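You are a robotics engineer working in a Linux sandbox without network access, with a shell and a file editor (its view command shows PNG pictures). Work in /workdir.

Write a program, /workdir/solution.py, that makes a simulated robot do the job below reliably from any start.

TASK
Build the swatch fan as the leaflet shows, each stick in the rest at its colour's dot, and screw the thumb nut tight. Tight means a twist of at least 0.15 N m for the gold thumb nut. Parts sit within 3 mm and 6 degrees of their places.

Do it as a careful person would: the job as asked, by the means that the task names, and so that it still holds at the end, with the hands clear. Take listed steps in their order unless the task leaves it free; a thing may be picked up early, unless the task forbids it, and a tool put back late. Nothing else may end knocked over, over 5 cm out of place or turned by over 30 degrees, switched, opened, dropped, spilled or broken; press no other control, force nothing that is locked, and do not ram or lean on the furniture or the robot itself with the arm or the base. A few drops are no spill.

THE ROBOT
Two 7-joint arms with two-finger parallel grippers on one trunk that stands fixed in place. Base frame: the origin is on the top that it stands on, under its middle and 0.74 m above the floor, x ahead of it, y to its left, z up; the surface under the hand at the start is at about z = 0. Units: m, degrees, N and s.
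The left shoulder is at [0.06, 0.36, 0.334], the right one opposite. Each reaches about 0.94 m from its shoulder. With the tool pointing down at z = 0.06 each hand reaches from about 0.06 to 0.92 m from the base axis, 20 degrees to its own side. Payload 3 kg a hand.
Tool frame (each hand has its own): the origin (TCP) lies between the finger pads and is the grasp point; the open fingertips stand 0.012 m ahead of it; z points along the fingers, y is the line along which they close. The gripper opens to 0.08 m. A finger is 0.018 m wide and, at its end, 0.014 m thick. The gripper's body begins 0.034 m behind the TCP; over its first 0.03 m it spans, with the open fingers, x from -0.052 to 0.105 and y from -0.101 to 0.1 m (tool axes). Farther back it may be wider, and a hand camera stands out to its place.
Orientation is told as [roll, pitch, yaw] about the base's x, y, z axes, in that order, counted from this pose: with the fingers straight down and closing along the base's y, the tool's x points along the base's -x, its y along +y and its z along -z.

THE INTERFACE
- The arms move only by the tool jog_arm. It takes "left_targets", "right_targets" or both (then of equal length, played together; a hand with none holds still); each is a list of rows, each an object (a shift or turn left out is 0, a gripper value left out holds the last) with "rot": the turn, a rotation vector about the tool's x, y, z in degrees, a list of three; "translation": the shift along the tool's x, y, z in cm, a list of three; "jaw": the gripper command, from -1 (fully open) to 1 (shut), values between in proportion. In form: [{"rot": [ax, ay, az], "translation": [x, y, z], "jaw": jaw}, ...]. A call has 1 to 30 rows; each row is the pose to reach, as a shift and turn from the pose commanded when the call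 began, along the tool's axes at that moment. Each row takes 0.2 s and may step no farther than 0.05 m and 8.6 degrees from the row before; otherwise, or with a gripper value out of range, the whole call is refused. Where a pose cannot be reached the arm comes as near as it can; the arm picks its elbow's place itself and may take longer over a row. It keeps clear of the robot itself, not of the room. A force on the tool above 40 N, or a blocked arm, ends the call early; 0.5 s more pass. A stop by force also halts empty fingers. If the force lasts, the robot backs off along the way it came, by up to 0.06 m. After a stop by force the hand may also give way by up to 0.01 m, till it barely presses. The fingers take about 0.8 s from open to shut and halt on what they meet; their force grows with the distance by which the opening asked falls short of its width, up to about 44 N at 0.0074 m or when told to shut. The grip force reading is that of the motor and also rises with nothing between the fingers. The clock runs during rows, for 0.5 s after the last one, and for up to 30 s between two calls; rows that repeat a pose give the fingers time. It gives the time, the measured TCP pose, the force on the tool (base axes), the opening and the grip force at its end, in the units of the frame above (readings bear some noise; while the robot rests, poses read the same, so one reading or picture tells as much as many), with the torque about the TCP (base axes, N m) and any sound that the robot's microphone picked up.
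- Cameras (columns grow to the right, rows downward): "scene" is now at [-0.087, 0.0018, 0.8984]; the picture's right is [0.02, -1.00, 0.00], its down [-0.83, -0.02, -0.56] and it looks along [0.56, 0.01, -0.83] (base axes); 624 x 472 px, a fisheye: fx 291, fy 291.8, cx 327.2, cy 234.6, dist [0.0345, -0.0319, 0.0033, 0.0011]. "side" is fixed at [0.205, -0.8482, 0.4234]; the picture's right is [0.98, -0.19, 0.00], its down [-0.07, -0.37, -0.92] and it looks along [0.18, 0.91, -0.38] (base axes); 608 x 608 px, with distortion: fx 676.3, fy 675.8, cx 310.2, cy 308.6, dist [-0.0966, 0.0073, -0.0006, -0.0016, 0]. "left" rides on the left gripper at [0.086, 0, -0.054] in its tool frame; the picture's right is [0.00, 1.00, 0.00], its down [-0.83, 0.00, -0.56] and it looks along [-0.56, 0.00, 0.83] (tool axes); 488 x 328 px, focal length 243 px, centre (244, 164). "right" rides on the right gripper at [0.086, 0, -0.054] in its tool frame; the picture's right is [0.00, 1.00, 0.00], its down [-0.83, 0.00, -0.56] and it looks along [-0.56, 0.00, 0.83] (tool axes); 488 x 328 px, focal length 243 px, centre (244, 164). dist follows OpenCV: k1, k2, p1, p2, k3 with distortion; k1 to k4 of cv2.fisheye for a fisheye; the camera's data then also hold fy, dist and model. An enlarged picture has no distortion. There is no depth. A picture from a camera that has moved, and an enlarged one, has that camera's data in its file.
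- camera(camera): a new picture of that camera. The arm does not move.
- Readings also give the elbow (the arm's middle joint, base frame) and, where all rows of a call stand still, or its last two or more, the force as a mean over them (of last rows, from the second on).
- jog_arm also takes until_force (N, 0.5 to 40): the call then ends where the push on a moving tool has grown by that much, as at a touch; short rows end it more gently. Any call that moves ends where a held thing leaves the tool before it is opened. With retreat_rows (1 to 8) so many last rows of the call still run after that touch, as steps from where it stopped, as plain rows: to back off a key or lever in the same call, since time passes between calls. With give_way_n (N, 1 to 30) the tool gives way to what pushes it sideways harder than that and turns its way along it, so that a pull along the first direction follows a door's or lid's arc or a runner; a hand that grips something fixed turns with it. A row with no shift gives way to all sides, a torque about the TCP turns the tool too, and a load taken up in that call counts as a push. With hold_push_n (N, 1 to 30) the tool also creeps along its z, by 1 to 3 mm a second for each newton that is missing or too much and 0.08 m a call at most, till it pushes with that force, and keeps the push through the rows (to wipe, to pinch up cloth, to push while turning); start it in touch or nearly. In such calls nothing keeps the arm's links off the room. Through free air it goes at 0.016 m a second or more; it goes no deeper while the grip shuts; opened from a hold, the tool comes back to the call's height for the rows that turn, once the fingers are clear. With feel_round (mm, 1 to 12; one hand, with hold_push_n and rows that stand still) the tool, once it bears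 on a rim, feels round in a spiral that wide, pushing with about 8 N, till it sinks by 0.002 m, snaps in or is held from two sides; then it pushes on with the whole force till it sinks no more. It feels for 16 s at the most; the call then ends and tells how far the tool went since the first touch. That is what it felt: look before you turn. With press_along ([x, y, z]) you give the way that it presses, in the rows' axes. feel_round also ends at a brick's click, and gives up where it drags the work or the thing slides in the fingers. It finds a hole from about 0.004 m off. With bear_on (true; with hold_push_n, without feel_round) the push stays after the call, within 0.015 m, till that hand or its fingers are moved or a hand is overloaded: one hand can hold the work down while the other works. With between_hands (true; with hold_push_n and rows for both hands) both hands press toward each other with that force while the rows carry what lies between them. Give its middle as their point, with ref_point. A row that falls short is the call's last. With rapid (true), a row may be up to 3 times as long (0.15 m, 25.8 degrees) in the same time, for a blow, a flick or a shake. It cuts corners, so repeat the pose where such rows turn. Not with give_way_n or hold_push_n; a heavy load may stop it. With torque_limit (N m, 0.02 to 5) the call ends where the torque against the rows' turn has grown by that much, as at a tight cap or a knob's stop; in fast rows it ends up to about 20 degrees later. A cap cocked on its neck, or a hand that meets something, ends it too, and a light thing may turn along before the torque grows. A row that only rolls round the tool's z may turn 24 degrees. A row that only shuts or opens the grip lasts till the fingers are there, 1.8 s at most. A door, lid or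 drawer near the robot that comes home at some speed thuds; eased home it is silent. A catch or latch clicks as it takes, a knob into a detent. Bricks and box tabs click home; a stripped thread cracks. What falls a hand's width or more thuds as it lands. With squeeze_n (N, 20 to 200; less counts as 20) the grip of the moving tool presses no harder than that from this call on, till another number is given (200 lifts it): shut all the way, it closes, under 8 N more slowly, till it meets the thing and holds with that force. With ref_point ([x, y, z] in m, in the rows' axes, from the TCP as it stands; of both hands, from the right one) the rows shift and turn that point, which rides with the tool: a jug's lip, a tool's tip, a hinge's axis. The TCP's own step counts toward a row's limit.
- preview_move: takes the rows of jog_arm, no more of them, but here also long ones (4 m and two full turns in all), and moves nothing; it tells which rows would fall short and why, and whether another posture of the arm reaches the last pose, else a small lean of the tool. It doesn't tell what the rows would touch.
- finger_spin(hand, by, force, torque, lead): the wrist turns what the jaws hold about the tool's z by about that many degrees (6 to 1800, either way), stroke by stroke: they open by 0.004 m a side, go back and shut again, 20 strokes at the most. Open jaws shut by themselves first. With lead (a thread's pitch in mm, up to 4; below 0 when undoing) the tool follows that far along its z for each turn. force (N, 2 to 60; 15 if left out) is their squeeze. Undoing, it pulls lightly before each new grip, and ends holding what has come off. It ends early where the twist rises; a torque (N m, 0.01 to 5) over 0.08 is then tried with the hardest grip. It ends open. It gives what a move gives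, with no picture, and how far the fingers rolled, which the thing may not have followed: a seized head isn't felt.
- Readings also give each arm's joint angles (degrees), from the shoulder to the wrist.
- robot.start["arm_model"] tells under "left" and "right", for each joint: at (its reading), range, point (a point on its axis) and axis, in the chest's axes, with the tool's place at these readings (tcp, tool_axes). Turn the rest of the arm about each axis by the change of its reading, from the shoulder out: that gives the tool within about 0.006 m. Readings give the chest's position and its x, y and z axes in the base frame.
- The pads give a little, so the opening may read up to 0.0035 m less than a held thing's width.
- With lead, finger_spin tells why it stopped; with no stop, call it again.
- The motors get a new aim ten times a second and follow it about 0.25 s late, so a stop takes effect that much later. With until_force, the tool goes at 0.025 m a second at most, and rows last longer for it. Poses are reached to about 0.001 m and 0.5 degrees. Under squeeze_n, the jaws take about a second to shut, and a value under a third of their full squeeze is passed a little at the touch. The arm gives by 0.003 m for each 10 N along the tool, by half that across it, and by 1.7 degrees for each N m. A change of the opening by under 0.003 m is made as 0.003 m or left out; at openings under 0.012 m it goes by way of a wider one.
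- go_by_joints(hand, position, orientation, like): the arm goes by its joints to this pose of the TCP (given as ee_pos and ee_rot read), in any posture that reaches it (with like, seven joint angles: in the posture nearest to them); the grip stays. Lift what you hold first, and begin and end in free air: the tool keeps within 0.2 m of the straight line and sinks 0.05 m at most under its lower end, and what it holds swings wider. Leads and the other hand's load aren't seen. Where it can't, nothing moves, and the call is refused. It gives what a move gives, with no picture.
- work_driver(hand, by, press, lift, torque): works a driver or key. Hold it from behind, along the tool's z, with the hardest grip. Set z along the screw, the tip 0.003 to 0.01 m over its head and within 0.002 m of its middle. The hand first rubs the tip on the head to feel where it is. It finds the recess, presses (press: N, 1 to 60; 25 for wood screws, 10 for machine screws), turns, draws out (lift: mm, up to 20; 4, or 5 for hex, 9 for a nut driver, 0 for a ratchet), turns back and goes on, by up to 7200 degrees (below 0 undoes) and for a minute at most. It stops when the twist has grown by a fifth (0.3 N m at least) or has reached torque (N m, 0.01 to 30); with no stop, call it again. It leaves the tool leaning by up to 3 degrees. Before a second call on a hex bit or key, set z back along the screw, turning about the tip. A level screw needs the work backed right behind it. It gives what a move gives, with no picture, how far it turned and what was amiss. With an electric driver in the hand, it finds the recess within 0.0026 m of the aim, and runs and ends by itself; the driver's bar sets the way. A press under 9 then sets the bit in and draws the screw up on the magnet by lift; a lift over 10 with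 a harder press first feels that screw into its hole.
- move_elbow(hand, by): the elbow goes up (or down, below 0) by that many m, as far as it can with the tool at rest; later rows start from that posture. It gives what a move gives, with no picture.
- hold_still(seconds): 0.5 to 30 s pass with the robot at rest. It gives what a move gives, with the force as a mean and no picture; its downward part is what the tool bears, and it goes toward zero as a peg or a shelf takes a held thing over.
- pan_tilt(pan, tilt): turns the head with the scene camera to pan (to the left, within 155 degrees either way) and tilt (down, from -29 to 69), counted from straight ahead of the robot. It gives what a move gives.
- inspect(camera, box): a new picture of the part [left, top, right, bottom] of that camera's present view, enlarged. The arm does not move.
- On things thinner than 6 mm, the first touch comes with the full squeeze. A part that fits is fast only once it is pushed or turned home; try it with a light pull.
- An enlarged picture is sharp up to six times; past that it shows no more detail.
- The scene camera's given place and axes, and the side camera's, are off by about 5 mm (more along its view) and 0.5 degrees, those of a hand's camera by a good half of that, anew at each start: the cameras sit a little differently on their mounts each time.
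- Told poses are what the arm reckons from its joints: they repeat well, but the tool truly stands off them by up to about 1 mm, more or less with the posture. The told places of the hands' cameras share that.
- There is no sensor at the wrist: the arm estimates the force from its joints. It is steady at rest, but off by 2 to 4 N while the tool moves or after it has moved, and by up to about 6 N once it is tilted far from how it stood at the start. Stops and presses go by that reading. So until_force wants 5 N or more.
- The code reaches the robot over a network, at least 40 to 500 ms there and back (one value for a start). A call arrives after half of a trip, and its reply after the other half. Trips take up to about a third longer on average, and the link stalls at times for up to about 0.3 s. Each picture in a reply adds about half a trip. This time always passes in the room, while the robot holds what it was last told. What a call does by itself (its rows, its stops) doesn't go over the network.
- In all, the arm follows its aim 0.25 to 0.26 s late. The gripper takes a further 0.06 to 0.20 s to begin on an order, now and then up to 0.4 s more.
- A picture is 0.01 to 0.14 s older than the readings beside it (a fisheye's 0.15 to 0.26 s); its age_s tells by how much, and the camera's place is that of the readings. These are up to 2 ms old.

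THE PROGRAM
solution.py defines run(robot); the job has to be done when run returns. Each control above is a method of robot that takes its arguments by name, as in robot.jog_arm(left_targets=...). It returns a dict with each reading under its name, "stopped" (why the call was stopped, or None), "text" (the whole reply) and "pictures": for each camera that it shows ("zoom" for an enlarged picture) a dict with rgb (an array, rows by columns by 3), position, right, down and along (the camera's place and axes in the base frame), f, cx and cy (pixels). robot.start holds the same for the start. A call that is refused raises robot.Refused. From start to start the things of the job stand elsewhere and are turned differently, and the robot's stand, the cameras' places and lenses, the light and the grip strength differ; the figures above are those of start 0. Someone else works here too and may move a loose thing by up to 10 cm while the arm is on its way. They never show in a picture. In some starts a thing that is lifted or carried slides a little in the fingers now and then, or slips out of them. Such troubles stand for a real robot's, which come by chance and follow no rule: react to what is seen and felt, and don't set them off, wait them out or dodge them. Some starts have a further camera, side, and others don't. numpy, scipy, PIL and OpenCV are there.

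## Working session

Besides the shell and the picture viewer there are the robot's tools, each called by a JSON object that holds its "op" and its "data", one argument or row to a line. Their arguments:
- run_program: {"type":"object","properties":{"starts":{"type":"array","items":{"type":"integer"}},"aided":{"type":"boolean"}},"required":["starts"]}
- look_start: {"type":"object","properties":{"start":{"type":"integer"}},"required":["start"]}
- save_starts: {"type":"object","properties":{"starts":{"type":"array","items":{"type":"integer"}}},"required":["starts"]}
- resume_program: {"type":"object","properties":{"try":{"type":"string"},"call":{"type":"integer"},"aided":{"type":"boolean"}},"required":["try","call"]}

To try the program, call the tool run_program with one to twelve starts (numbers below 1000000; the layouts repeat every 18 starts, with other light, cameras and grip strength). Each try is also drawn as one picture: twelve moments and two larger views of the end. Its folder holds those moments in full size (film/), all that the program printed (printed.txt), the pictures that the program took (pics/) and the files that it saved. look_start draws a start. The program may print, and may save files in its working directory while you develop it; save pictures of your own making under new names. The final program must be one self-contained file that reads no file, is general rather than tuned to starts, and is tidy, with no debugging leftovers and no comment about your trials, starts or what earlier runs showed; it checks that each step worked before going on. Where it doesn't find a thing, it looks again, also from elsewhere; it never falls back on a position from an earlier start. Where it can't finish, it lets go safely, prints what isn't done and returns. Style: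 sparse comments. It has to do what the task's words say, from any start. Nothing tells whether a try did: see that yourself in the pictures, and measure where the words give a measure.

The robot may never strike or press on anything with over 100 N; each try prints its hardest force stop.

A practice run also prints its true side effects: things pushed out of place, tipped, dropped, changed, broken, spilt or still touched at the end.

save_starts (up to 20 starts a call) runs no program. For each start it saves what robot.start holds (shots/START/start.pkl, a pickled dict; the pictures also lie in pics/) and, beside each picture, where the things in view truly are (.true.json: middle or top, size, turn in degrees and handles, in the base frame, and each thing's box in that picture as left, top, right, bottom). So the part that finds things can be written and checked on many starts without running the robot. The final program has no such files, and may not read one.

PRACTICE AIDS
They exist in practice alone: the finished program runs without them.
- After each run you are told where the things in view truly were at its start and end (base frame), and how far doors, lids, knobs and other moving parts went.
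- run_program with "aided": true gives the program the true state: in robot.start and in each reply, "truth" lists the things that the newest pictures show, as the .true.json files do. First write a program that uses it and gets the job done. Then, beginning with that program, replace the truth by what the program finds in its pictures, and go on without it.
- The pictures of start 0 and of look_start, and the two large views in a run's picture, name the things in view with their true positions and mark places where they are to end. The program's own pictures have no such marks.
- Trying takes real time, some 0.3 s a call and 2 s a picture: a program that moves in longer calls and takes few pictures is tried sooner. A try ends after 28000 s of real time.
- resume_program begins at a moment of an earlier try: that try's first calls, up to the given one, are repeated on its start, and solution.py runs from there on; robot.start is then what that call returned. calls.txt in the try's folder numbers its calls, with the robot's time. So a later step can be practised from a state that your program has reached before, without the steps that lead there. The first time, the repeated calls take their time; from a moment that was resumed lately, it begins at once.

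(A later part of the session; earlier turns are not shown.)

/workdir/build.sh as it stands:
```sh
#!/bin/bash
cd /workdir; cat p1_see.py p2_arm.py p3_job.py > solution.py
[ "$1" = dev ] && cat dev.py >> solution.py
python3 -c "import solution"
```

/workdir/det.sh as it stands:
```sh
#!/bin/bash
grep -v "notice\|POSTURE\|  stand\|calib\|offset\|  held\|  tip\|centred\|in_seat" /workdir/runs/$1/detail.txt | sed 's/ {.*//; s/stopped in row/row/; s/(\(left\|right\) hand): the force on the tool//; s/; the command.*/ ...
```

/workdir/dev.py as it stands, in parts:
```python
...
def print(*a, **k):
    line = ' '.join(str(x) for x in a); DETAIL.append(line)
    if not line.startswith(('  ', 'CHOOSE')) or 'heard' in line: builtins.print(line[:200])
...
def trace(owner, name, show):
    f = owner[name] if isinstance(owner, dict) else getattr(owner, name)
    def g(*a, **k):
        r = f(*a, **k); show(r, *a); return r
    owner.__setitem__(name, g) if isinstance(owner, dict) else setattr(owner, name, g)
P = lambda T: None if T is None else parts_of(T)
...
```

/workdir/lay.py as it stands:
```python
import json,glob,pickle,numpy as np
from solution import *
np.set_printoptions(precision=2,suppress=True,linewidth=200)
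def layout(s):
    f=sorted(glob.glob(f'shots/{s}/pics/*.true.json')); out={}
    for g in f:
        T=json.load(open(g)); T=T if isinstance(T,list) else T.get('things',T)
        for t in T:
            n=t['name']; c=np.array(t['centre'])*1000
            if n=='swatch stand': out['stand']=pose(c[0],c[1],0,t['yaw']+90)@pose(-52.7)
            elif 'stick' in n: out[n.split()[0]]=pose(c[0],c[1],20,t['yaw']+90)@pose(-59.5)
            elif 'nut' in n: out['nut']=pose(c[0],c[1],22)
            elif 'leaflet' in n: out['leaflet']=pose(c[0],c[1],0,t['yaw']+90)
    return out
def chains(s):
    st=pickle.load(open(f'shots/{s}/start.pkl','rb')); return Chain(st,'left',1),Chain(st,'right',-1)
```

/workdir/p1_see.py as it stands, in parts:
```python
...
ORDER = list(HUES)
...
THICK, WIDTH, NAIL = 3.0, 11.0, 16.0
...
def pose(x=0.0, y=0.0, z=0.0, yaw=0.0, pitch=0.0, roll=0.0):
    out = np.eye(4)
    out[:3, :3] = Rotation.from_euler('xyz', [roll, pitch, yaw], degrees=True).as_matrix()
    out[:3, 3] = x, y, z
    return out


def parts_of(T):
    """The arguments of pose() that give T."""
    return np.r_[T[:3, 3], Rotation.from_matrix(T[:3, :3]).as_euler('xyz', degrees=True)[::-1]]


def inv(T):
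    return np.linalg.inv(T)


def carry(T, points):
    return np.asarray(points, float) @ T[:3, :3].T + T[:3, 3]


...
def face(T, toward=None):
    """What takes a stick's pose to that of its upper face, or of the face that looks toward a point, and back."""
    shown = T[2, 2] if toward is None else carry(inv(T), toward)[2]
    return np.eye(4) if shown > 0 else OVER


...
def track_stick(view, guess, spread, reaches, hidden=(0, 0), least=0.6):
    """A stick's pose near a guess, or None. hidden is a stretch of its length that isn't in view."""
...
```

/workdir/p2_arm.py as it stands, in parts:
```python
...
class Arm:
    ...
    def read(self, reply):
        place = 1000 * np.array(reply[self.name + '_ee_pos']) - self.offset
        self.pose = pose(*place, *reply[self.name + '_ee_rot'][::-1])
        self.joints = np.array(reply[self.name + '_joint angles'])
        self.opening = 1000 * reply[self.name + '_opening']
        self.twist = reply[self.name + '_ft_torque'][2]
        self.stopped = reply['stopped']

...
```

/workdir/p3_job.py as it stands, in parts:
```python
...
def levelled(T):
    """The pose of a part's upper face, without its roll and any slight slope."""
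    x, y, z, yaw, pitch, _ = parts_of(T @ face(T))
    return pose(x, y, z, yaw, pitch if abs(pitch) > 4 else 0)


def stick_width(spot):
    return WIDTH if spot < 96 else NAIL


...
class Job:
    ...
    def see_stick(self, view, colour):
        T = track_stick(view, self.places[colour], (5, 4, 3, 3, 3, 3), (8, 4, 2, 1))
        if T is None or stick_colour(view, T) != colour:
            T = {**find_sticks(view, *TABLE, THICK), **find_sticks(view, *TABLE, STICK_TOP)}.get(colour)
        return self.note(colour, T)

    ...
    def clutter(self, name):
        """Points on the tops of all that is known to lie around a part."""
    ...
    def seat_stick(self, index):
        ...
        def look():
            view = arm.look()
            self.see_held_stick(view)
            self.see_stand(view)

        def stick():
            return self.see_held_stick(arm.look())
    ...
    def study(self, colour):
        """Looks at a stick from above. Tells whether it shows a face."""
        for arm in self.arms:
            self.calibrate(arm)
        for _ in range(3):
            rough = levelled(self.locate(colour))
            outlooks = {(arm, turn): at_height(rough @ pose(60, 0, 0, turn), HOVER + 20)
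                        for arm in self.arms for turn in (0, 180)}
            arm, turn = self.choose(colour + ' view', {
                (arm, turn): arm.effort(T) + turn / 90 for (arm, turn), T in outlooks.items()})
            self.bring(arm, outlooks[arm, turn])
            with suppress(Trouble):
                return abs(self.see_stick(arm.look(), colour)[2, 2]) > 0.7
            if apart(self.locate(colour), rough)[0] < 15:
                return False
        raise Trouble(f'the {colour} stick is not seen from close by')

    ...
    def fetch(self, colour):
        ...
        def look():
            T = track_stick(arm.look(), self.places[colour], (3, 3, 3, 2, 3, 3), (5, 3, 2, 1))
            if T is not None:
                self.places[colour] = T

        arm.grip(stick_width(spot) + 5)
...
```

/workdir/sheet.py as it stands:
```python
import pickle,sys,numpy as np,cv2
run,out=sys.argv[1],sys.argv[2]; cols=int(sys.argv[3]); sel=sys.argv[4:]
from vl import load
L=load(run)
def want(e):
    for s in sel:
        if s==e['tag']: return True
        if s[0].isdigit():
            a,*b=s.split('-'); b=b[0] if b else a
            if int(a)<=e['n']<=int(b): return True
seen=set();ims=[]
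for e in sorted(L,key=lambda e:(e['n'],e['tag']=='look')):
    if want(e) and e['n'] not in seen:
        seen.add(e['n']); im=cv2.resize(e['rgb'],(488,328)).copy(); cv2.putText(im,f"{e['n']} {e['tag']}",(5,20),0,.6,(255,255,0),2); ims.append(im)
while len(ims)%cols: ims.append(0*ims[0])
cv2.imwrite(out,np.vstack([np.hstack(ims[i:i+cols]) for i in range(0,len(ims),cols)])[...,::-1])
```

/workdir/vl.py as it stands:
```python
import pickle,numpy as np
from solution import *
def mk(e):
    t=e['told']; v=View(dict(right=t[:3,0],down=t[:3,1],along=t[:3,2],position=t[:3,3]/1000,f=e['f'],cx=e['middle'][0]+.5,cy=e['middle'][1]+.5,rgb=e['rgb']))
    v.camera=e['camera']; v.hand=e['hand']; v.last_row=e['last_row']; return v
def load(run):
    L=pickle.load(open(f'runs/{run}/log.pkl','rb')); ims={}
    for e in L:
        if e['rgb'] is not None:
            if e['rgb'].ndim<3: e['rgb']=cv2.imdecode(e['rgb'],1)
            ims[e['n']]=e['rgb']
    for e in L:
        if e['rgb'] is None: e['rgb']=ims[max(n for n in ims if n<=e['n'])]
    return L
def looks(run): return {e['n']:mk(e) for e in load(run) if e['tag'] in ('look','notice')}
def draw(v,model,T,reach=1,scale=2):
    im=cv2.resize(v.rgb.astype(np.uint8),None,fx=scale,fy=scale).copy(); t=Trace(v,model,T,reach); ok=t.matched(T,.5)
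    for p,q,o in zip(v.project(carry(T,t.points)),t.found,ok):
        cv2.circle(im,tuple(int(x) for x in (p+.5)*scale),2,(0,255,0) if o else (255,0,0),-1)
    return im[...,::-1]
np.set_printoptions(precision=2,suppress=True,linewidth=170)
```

View /workdir/runs/030_start8/film.png

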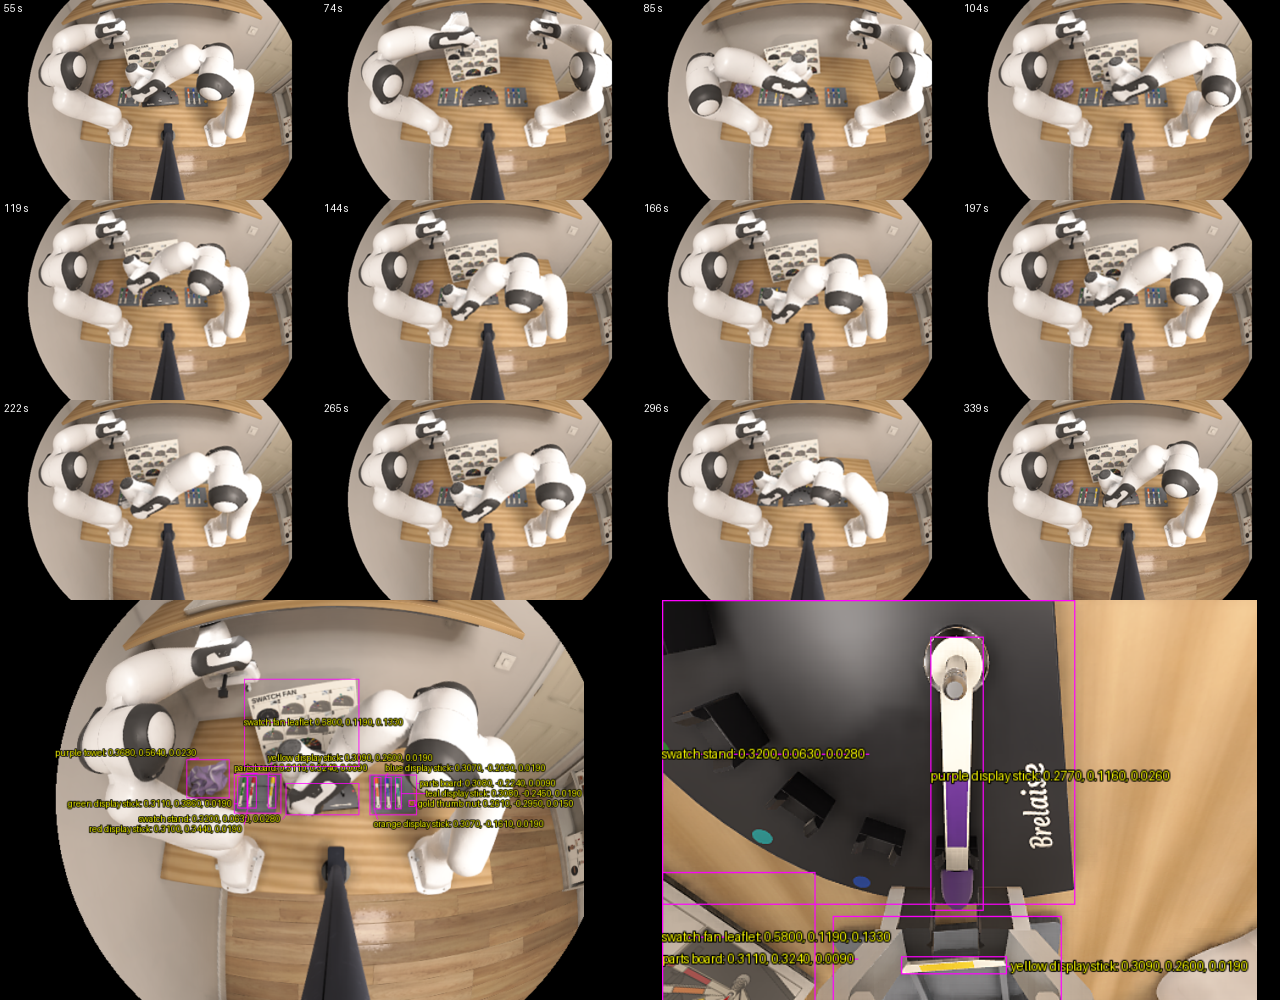

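```bash
cd /workdir && cat > ed.py <<'E'
class Ed:
    def __init__(s,f): s.f=f; s.s=open(f).read()
    def sub(s,a,b):
        assert s.s.count(a)==1,(s.s.count(a),a)
        s.s=s.s.replace(a,b); s.save()
    def between(s,a,b,new):
        i=s.s.index(a); j=s.s.index(b,i); s.s=s.s[:i]+new+s.s[j:]; s.save()
    def save(s): open(s.f,'w').write(s.s)
E
cat > ed1.py <<'E'
from ed import Ed
e=Ed('p3_job.py')
e.sub('''def stick_width(spot):''','''def settled(view, stick, points):
    """A stick's pose with the height and slope that it gets from what lies under it, if the picture agrees."""
    top = stick @ face(stick)
    x, y, _, yaw, pitch, _ = parts_of(top)
    along, across, height = carry(inv(pose(x, y, 0, yaw) @ pose(60)), points).T
    under = (np.abs(along) < 66) & (np.abs(across) < 4) & (carry(inv(top), points)[:, 2] < 6)
    level, slope = min((np.max(height[under] + along[under] * np.tan(np.radians(slope)), initial=0) + THICK, slope)
                       for slope in np.arange(-25, 25, 0.25))
    if abs(level - carry(top, [60, 0, 0])[2]) > 6 or abs(slope - pitch) > 5:
        return stick
    guess = pose(x, y, level + 60 * np.tan(np.radians(slope)), yaw, slope) @ face(stick)
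    T = track_stick(view, guess, (4, 3, 0, 2, 0, 2), (4, 2, 1))
    return stick if T is None else T


def stick_width(spot):''')
e.sub('''    """The pose of a part's upper face, without its roll and any slight slope."""
    x, y, z, yaw, pitch, _ = parts_of(T @ face(T))
    return pose(x, y, z, yaw, pitch if abs(pitch) > 4 else 0)
''','''    """The pose of a part's upper face, without its roll and any slight slope."""
    top = T @ face(T)
    x, y, z, yaw, pitch, _ = parts_of(top)
    return pose(x, y, z, yaw, pitch) if abs(pitch) > 4 else pose(x, y, carry(top, [60, 0, 0])[2], yaw)
''')
e.sub('''            with suppress(Trouble):
                return abs(self.see_stick(arm.look(), colour)[2, 2]) > 0.7
''','''            with suppress(Trouble):
                view = arm.look()
                self.places[colour] = settled(view, self.see_stick(view, colour), self.clutter(colour))
                return abs(self.places[colour][2, 2]) > 0.7
''')
e.sub('''            T = track_stick(arm.look(), self.places[colour], (3, 3, 3, 2, 3, 3), (5, 3, 2, 1))
            if T is not None:
                self.places[colour] = T
''','''            view = arm.look()
            T = track_stick(view, self.places[colour], (3, 3, 3, 2, 3, 3), (5, 3, 2, 1))
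            if T is not None:
                self.places[colour] = settled(view, T, points)
''')
E
python3 ed1.py; cat >> dev.py <<'E'
trace(globals(), 'settled', lambda r, v, T, p: print('   settled', SPY.n, P(r), r is not T))
E
./build.sh; cat > an22.py <<'E'
import sys
from vl import *
from lay import layout
class J(Job):
    def __init__(s): pass
for run,colour in [a.split(':') for a in sys.argv[1:]]:
    L=layout(int(run.split('start')[1])%18); j=J(); j.homes={k:L[k] for k in ORDER+['nut']}; j.places=dict(L); j.handled=set(ORDER); j.seated=ORDER.index(colour)
    for e in load(run):
        if e['tag']=='stand': j.places['stand']=pose(*parts_of(e['T'])[:2],0,parts_of(e['T'])[3])
        if e['tag']=='stick':
            j.places[colour]=e['T']; r=settled(mk(e),e['T'],j.clutter(colour)); print(run,e['n'],parts_of(e['T']),parts_of(r) if r is not e['T'] else 'same')
E
python3 an22.py 030_start8:purple 027_start8:purple 028_start1:teal 029_start10:purple
```

```text
030_start8 40 [240.71 219.26   3.39  -0.51   0.56   3.31] [240.68 219.35   3.    -0.55   0.     0.74]
030_start8 48 [181.18 219.98   3.1   -0.57   0.3    2.75] [181.15 220.03   3.    -0.6    0.    -0.12]
030_start8 57 [181.41 219.65   1.28  -0.62  -0.53   0.79] [181.09 219.68   3.    -0.64   0.    -0.31]
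030_start8 65 [160.37 204.41  -0.06   3.3    3.3   -0.69] same
030_start8 73 [161.08 186.34   1.05  18.54   2.89  -3.68] [162.85 186.3    3.    17.7    0.    -1.46]
030_start8 82 [136.19 178.76   1.93  17.82  -0.08  -3.12] [135.95 178.61   3.    17.85   0.     0.49]
030_start8 90 [154.86 160.86   0.51  34.53   2.51  -2.19] [156.98 161.51   3.    33.84   0.    -0.68]
030_start8 98 [153.48 134.28   3.01  47.56   0.54  -0.19] [153.41 134.23   3.    47.56   0.    -1.12]
030_start8 116 [249.52 299.45  20.1    0.09   0.76  -0.32] [249.46 299.45  20.     0.11   0.    -0.57]
030_start8 118 [249.37 299.17  19.32   0.15   0.03  -0.52] [249.2  299.19  20.     0.15   0.    -0.3 ]
030_start8 120 [249.27 299.36  19.26   0.11  -0.01  -0.05] [249.01 299.38  20.     0.1    0.     0.75]
027_start8 40 [240.7  219.27   3.69  -0.51   0.93   3.38] [240.71 219.39   3.    -0.59   0.     1.18]
027_start8 61 [233.61 216.     3.16  -9.63   0.44   5.66] [233.6  216.08   3.    -9.71   0.     2.2 ]
027_start8 81 [233.01 217.2    0.09  -8.56   2.47  -1.18] [235.56 216.47   3.    -8.86   0.     0.66]
027_start8 102 [230.67 209.12   2.63  -9.5    0.24  -4.02] [230.59 209.01   3.    -9.43   0.     1.32]
027_start8 123 [230.13 208.58   3.3   -9.47   0.6    3.77] [230.12 208.67   3.    -9.51   0.     1.49]
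027_start8 143 [324.4  281.67   4.28 -12.87   1.48   0.88] same
027_start8 172 [329.12 304.4    5.01 -16.88   1.44  -6.12] same
027_start8 197 [253.23 272.18  14.62  12.98   6.11   5.76] same
027_start8 199 [253.08 272.2   14.38  13.03   5.89   2.48] same
027_start8 201 [253.25 272.28  14.47  13.03   5.77   3.28] same
028_start1 70 [276.43 -57.71  15.87  92.32   1.27 175.96] [276.24 -57.55  14.    92.19   0.   177.24]
028_start1 127 [ 238.27 -234.13   23.57    1.98    4.06   -0.94] [ 237.57 -234.16   20.      1.97    0.     -0.1 ]
028_start1 129 [ 238.14 -233.89   21.27    1.87    2.59   -0.35] [ 237.68 -233.92   20.      1.92   -0.      0.12]
028_start1 131 [ 237.91 -233.65   20.61    2.02    1.44   -1.91] [ 237.67 -233.66   20.      1.99    0.     -1.13]
029_start10 41 [ 225.26  -22.04   20.21  122.39   -7.44 -179.45] same
029_start10 80 [279.    10.24  16.27 163.64  -9.08 176.22] [278.73  10.23  15.5  163.84 -13.5  178.29]
029_start10 127 [194.07 232.95  20.56  -2.59   0.77  -0.3 ] [194.06 232.95  20.    -2.58   0.    -0.12]
029_start10 129 [193.94 233.11  20.17  -2.59   0.38  -0.02] [193.93 233.11  20.    -2.59   0.     0.09]
029_start10 131 [193.82 233.23  19.78  -2.6    0.01   0.17] [193.74 233.23  20.    -2.6    0.     0.06]
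```

```bash
cd /workdir && cat > ed1.py <<'E'
from ed import Ed
e=Ed('p3_job.py')
e.sub('''    if abs(level - carry(top, [60, 0, 0])[2]) > 6 or abs(slope - pitch) > 5:
''','''    if not -9 < carry(top, [60, 0, 0])[2] - level < 4 or abs(slope - pitch) > (2.5 if slope else 5):
''')
E
python3 ed1.py; python3 mkresume.py 026_start8:purple 026_start12:orange 026_start2:green 026_start9:yellow 026_start16:orange 026_start16:green 026_start17:yellow 026_start17:blue 026_start17:green 026_start1:teal 026_start10:purple >/dev/null
```

```text
(no output)
```

{"op": "resume_program", "data": {
  "try": "026_start17",
  "call": 113
}}

```text
start 17: the program ran to its end; ended at 431 s after 162 calls; force stops 0; side effects: none; picture: runs/031_start17/film.png
truly, at the start (base frame, m): swatch stand middle [0.228, 0.006, 0.028], turned -155.0 degrees; purple display stick middle [0.318, 0.249, 0.019], turned -103.0 degrees; blue display stick middle [0.28, -0.235, 0.019], turned -88.0 degrees; teal display stick middle [0.281, -0.277, 0.019], turned -88.0 degrees; green display stick middle [0.336, 0.331, 0.019], turned -103.0 degrees; yellow display stick middle [0.309, 0.208, 0.019], turned -103.0 degrees; orange display stick middle [0.278, -0.193, 0.019], turned -88.0 degrees; red display stick middle [0.327, 0.29, 0.019], turned -103.0 degrees; gold thumb nut middle [0.279, -0.319, 0.015], turned 92.0 degrees; swatch fan leaflet middle [0.58, 0.063, 0.133], turned -81.0 degrees; parts board middle [0.281, -0.256, 0.009], turned -88.0 degrees
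truly, at the end (base frame, m): swatch stand middle [0.228, 0.006, 0.028], turned -155.0 degrees; purple display stick middle [0.264, 0.064, 0.026], turned -81.0 degrees; blue display stick middle [0.264, 0.038, 0.033], turned -105.0 degrees; teal display stick middle [0.281, -0.277, 0.019], turned -88.0 degrees; green display stick middle [0.336, 0.331, 0.019], turned -103.0 degrees; yellow display stick middle [0.309, 0.208, 0.019], turned -103.0 degrees; orange display stick middle [0.264, 0.038, 0.029], turned -105.0 degrees; red display stick middle [0.327, 0.29, 0.019], turned -103.0 degrees; gold thumb nut middle [0.279, -0.319, 0.015], turned 92.0 degrees; parts board middle [0.323, 0.269, 0.009], turned -103.0 degrees; swatch fan leaflet middle [0.58, 0.063, 0.133], turned -81.0 degrees; parts board middle [0.281, -0.256, 0.009], turned -88.0 degrees
put back 63
blue: the stick did not go down into its rest
put back 100
blue: the stick did not go down into its rest
put back 133
END t None calls 162
```

{"op": "resume_program", "data": {
  "try": "026_start16",
  "call": 231
}}

```text
start 16: the program ran to its end; ended at 499 s after 99 calls; force stops 1, the hardest at 40 N; side effects: none; picture: runs/032_start16/film.png
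truly, at the start (base frame, m): swatch stand middle [0.247, -0.062, 0.028], turned 165.0 degrees; purple display stick middle [0.341, 0.202, 0.019], turned -81.0 degrees; blue display stick middle [0.307, -0.292, 0.019], turned -97.0 degrees; teal display stick middle [0.301, -0.334, 0.019], turned -97.0 degrees; green display stick middle [0.329, 0.285, 0.019], turned -81.0 degrees; yellow display stick middle [0.348, 0.16, 0.019], turned -81.0 degrees; orange display stick middle [0.312, -0.251, 0.019], turned -97.0 degrees; red display stick middle [0.335, 0.243, 0.019], turned -81.0 degrees; gold thumb nut middle [0.292, -0.375, 0.015], turned 83.0 degrees; swatch fan leaflet middle [0.55, -0.121, 0.133], turned -89.0 degrees; parts board middle [0.305, -0.313, 0.009], turned -97.0 degrees
truly, at the end (base frame, m): swatch stand middle [0.248, -0.062, 0.028], turned 165.0 degrees; purple display stick middle [0.313, -0.04, 0.026], turned -120.0 degrees; blue display stick middle [0.296, -0.059, 0.029], turned -144.0 degrees; teal display stick middle [0.272, -0.069, 0.032], turned -170.0 degrees; green display stick middle [0.246, -0.069, 0.035], turned 165.0 degrees; yellow display stick middle [0.348, 0.16, 0.019], turned -82.0 degrees; orange display stick middle [0.312, -0.251, 0.019], turned -97.0 degrees; red display stick middle [0.335, 0.243, 0.019], turned -81.0 degrees; gold thumb nut middle [0.292, -0.375, 0.015], turned 83.0 degrees; parts board middle [0.305, -0.313, 0.009], turned -97.0 degrees; swatch fan leaflet middle [0.55, -0.121, 0.133], turned -89.0 degrees; parts board middle [0.339, 0.222, 0.009], turned -81.0 degrees
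put back 57
END t None calls 99
```

{"op": "resume_program", "data": {
  "try": "026_start17",
  "call": 270
}}

```text
start 17: the program ran to its end; ended at 587 s after 104 calls; force stops 0; side effects: none; picture: runs/033_start17/film.png
truly, at the start (base frame, m): swatch stand middle [0.228, 0.006, 0.028], turned -155.0 degrees; purple display stick middle [0.318, 0.249, 0.019], turned -103.0 degrees; blue display stick middle [0.28, -0.235, 0.019], turned -88.0 degrees; teal display stick middle [0.281, -0.277, 0.019], turned -88.0 degrees; green display stick middle [0.336, 0.331, 0.019], turned -103.0 degrees; yellow display stick middle [0.309, 0.208, 0.019], turned -103.0 degrees; orange display stick middle [0.278, -0.193, 0.019], turned -88.0 degrees; red display stick middle [0.327, 0.29, 0.019], turned -103.0 degrees; gold thumb nut middle [0.279, -0.319, 0.015], turned 92.0 degrees; swatch fan leaflet middle [0.58, 0.063, 0.133], turned -81.0 degrees; parts board middle [0.281, -0.256, 0.009], turned -88.0 degrees
truly, at the end (base frame, m): swatch stand middle [0.228, 0.007, 0.028], turned -155.0 degrees; purple display stick middle [0.265, 0.065, 0.026], turned -81.0 degrees; blue display stick middle [0.264, 0.04, 0.033], turned -105.0 degrees; teal display stick middle [0.252, 0.017, 0.034], turned -130.0 degrees; green display stick middle [0.231, 0.001, 0.036], turned -155.0 degrees; yellow display stick middle [0.309, 0.208, 0.019], turned -103.0 degrees; orange display stick middle [0.264, 0.039, 0.029], turned -105.0 degrees; red display stick middle [0.327, 0.29, 0.019], turned -103.0 degrees; gold thumb nut middle [0.279, -0.319, 0.015], turned 92.0 degrees; parts board middle [0.281, -0.256, 0.009], turned -88.0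 degrees; parts board middle [0.323, 0.269, 0.009], turned -103.0 degrees; swatch fan leaflet middle [0.58, 0.063, 0.133], turned -81.0 degrees
dragged 53
put back 70
END t None calls 104
```

```bash
cd /workdir && ./det.sh 031_start17 | grep -v "jog_arm" | head -50; echo; grep "held\|in_seat" runs/031_start17/detail.txt | head -40; ./det.sh 032_start16 | head -40; python3 sheet.py 031_start17 a.png 3 stick
```

```text
CHOOSE blue view left 0
   stick 49 [ 218.23 -192.02   24.33    0.16    0.78   -5.74]
   settled 49 [ 218.77 -191.64   20.      0.07    0.     -0.37] True
CHOOSE blue left 0/60
   settled 52 [ 219.02 -192.11   20.     -0.1     0.      0.2 ] True
   settled 54 [ 218.69 -191.67   20.     -0.09   -0.      0.67] True
   pinch 57 10.4 23.4
put back 63
CHOOSE blue left 0
   stick 70 [ 219.35 -237.39   26.11    1.94    1.86   -1.18]
   stick 72 [ 219.09 -237.53   24.4     1.94    0.51   -1.25]
   stick 74 [ 219.06 -237.51   23.58    1.89   -0.17   -1.21]
   pinch 76 10.4 23.0
blue: the stick did not go down into its rest
put back 100
CHOOSE blue left 12
   stick 103 [ 221.3  -238.12   26.88    2.26    2.94   -0.66]
   stick 105 [ 221.36 -238.21   24.74    2.19    1.07   -0.8 ]
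   stick 107 [ 221.06 -238.29   23.48    2.19    0.09    0.21]
   pinch 109 10.4 23.1
blue: the stick did not go down into its rest
put back 133
CHOOSE blue left 22
   stick 136 [ 221.17 -237.84   25.98    2.15    2.53   -0.88]
   stick 138 [ 220.89 -237.75   24.48    2.06    1.17   -1.24]
   stick 140 [ 220.78 -237.76   23.65    2.04    0.18   -1.92]
   pinch 142 10.4 22.6
END t None calls 162

   held 77 [70.37 -0.07  4.65 -0.22  0.38] eye [  12.84 -291.96   62.89]
   held 81 [70.4   0.05  4.62 -0.11  0.29] eye [  0.3   -0.05 110.46]
   held 83 [70.37 -0.01  4.65 -0.19  0.08] eye [ 3.83 14.73 70.68]
   held 87 [70.33  0.04  4.68 -0.14  0.25] eye [ 0.01 -0.16 64.24]
   held 89 [70.43  0.03  4.59 -0.15  0.24] eye [ 0.03 -0.15 55.14]
   held 92 [70.58  0.01  4.38 -0.17  0.39] eye [ 0.02 -0.41 33.64]
   in_seat 92 False [ 0.12 -0.39  3.64  0.12 -0.55  3.93]
   held 110 [70.69 -0.1   5.59  0.09 12.1 ] eye [  14.68 -292.4    63.45]
   held 114 [70.69  0.01  5.57  0.11 11.84] eye [  0.13  -0.22 110.17]
   held 116 [70.71  0.04  5.54  0.16 12.08] eye [ 4.02 14.83 70.32]
   held 120 [70.65  0.03  5.6   0.06 11.85] eye [ 0.34  0.06 64.25]
   held 122 [70.7   0.02  5.53  0.04 11.82] eye [ 0.17 -0.35 54.76]
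   held 125 [70.77 -0.01  5.49  0.06 11.92] eye [ 0.53 -0.06 33.78]
   in_seat 125 False [0.53 0.08 3.78 0.53 0.05 3.82]
   held 143 [70.5  -0.06  6.72  0.07 21.89] eye [  14.86 -291.47   63.1 ]
   held 147 [70.44 -0.04  6.73  0.04 21.59] eye [  0.08  -0.52 108.81]
   held 149 [70.52 -0.02  6.65  0.08 21.79] eye [ 4.65 15.3  70.36]
   held 153 [70.52 -0.    6.64  0.01 21.76] eye [-0.13 -0.02 63.71]
   held 155 [70.46 -0.02  6.69 -0.01 21.65] eye [ 0.3   0.17 54.9 ]
   held 158 [70.48  0.02  6.69  0.03 21.79] eye [ 0.24 -0.49 33.32]
   in_seat 158 True [ 0.36 -0.41  3.32  0.36 -0.19  3.26]
   in_seat 162 True [ 0.42 -0.51  5.09  0.39 -0.53  2.8 ]
CHOOSE green view right 0
   stick 43 [275.27 199.17  21.26 -30.92  -1.2   -0.21]
   settled 43 [275.27 199.17  21.26 -30.92  -1.2   -0.21] False
CHOOSE green right 0/30
  # 44 jog_arm right 411.3 [0.3214, 0.1671, 0.1351] [0.0, 0.1, -30.4]  F [0.4, -0.7, 1.6] 0.016 0.1 
   settled 46 [275.03 199.15  19.82 -30.99  -2.32  -0.84] False
  # 47 jog_arm right 415.6 [0.301, 0.1838, 0.0642] [0.0, 0.1, -31.0]  F [1.6, -0.6, -0.4] 0.016 0.1 
   settled 48 [276.01 199.08  17.43 -30.89  -5.    -0.43] True
  # 49 jog_arm right 421.2 [0.3012, 0.1848, 0.03] [0.1, -4.9, -31.0]  F [0.4, 1.1, 3.4] 0.016 0.3 
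  # 50 jog_arm right 422.9 [0.3014, 0.1848, 0.03] [0.2, -4.9, -31.0]  F [1.0, 0.5, 3.3] 0.0097 43.7 
  # 51 jog_arm right 425.1 [0.3011, 0.184, 0.0698] [0.1, -4.9, -31.0]  F [0.9, -0.9, -0.4] 0.0097 44.4 
   pinch 51 9.700000000000001 44.4
  # 52 jog_arm right 426.7 [0.3014, 0.1844, 0.115] [0.1, -4.9, -31.0]  F [0.6, -0.4, -0.3] 0.0097 44.0 
  # 54 jog_arm right 431.5 [0.2999, 0.2806, 0.0597] [-0.1, 0.0, 9.0]  F [0.3, -1.2, 0.7] 0.0097 43.8 
  # 55 jog_arm right 435.3 [0.3002, 0.2814, 0.0309] [0.0, -0.4, 8.9]  F [1.1, -1.1, 4.0] 0.0097 43.6 
  # 56 jog_arm right 437.1 [0.3001, 0.281, 0.0292] [0.0, 0.1, 8.9]  F [0.8, -0.9, 0.3] 0.0176 0.1 
  # 57 jog_arm right 440.1 [0.3003, 0.2803, 0.1153] [0.1, 0.1, 8.9]  F [0.3, -0.7, 0.8] 0.0176 0.0 
put back 57
CHOOSE green left 22
  # 62 jog_arm left 447.6 [0.571, 0.361, 0.3304] [-0.1, -0.1, -0.2]  F [-3.0, 0.4, 0.7] 0.02 0.0 
   stick 70 [269.66 275.49  21.82   8.69   1.71  -0.7 ]
  # 71 jog_arm left 461.6 [0.3396, 0.2858, 0.057] [0.3, 22.0, 9.0]  F [-1.1, 1.3, 0.7] 0.02 0.2 
   stick 72 [269.45 275.45  20.41   8.74   0.67  -1.14]
  # 73 jog_arm left 464.9 [0.3391, 0.2864, 0.0262] [0.3, 22.0, 9.0]  F [-1.2, -0.3, 2.0] 0.02 0.0 
   stick 74 [269.37 275.62  20.25   8.75   0.48  -0.96]
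  # 75 jog_arm left 466.7 [0.3391, 0.2864, 0.0262] [0.3, 22.0, 9.0]  F [-1.1, -0.1, 1.8] 0.0099 44.0 
  # 76 jog_arm left 468.9 [0.3392, 0.2864, 0.0661] [0.3, 22.0, 9.0]  F [-2.7, -0.1, -1.6] 0.0099 43.8 
   pinch 76 9.9 43.8
  # 78 jog_arm left 470.5 [0.3398, 0.2866, 0.1155] [0.3, 22.0, 9.0]  F [-2.8, -0.2, 0.3] 0.0099 44.1 
  # 83 jog_arm left 477.9 [0.2594, -0.0818, 0.0764] [0.1, 21.6, -104.7]  F [-1.1, -0.6, 0.4] 0.0099 44.2 
  # 86 jog_arm left 480.2 [0.2446, -0.0772, 0.0783] [0.1, 21.6, -104.7]  F [0.0, -1.0, 0.2] 0.0099 43.8 
  # 87 jog_arm left 482.4 [0.2439, -0.0769, 0.0705] [0.1, 21.6, -104.7]  F [-0.8, -1.6, 1.8] 0.0099 44.2 
  # 89 jog_arm left 484.1 [0.2441, -0.078, 0.0784] [0.1, 21.6, -104.7]  F [-1.2, -0.8, 0.8] 0.0099 44.1 
  # 90 jog_arm left 486.3 [0.2438, -0.078, 0.0702] [0.1, 21.6, -104.7]  F [-0.4, 0.2, 2.5] 0.0099 43.5 
  # 92 jog_arm left 489.3 [0.2442, -0.0782, 0.062] [0.1, 21.6, -104.7]  F [-1.0, -0.4, 2.3] 0.0099 43.9 
  # 94 jog_arm left 493.0 [0.2441, -0.0783, 0.0432] [0.1, 21.6, -104.7]  F [-1.7, -0.3, 2.8] 0.0099 43.8 
  # 96 jog_arm left 494.8 [0.244, -0.0783, 0.0432] [0.1, 21.6, -104.7]  F [-1.8, -0.3, 2.7] 0.0148 0.0 
  # 97 jog_arm left 497.8 [0.2442, -0.0778, 0.0875] [0.1, 21.6, -104.7]  F [-2.1, -2.2, -0.3] 0.0148 0.1 
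  # 98 jog_arm left 498.8 [0.2439, -0.0779, 0.0875] [-0.1, 22.1, -104.7]  F [-2.1, -2.3, -0.5] 0.0148 0.0 
END t None calls 99
```

View /workdir/a.png

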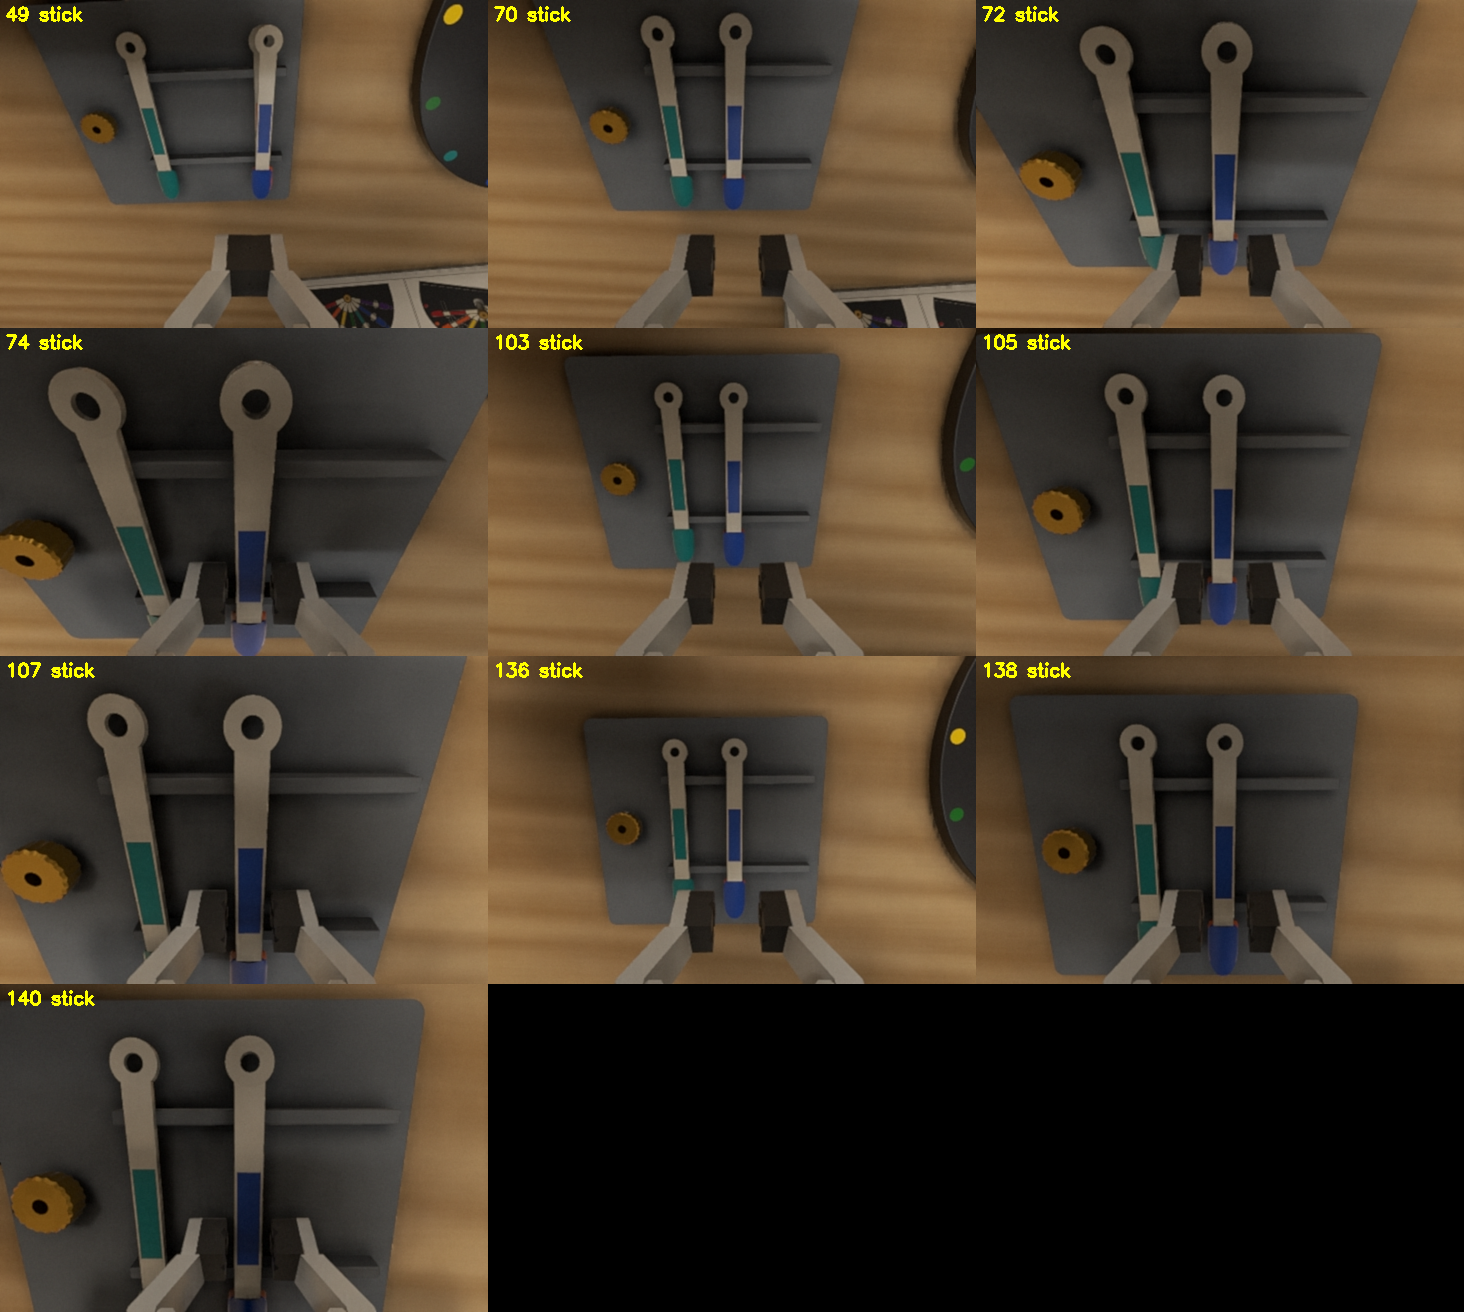

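```bash
cd /workdir && grep -n "40 N\|stopped" runs/032_start16/detail.txt | cut -c1-260; ls runs/023_start19; python3 - <<'E'
import re,glob,numpy as np
np.set_printoptions(precision=2,suppress=True,linewidth=170)
A=[[],[]]
for f in glob.glob('runs/023*/printed.txt')+glob.glob('runs/026*/detail.txt'):
    prev=''
    for l in open(f):
        m=re.search(r'in_seat (\d+) (True|False) \[(.*)\]',l)
        if m and m.group(2)=='True': A[0 if 'held' in prev else 1].append([float(x) for x in m.group(3).split()])
        prev=l
for a in A:
    a=np.array(a); print(len(a)); print(np.percentile(a,[0,5,50,95,100],axis=0))
E
```

```text
calls.txt
detail.txt
film
film.png
log.pkl
pics
printed.txt
solution.py
76
[[-0.57 -0.66 -0.36 -0.57 -0.9  -0.61]
 [-0.49 -0.55 -0.09 -0.49 -0.51 -0.33]
 [ 0.08 -0.01  0.38  0.08 -0.01  0.18]
 [ 0.53  0.36  1.62  0.53  0.45  0.88]
 [ 0.82  0.58  3.7   0.82  0.79  3.5 ]]
76
[[-0.83 -0.91 -0.5  -0.84 -1.02 -2.14]
 [-0.6  -0.72  0.1  -0.63 -0.69 -1.33]
 [-0.11  0.1   1.12 -0.13 -0.05 -0.54]
 [ 0.41  0.55  2.66  0.32  0.51 -0.07]
 [ 0.61  0.71  5.96  0.57  0.86  3.35]]
```

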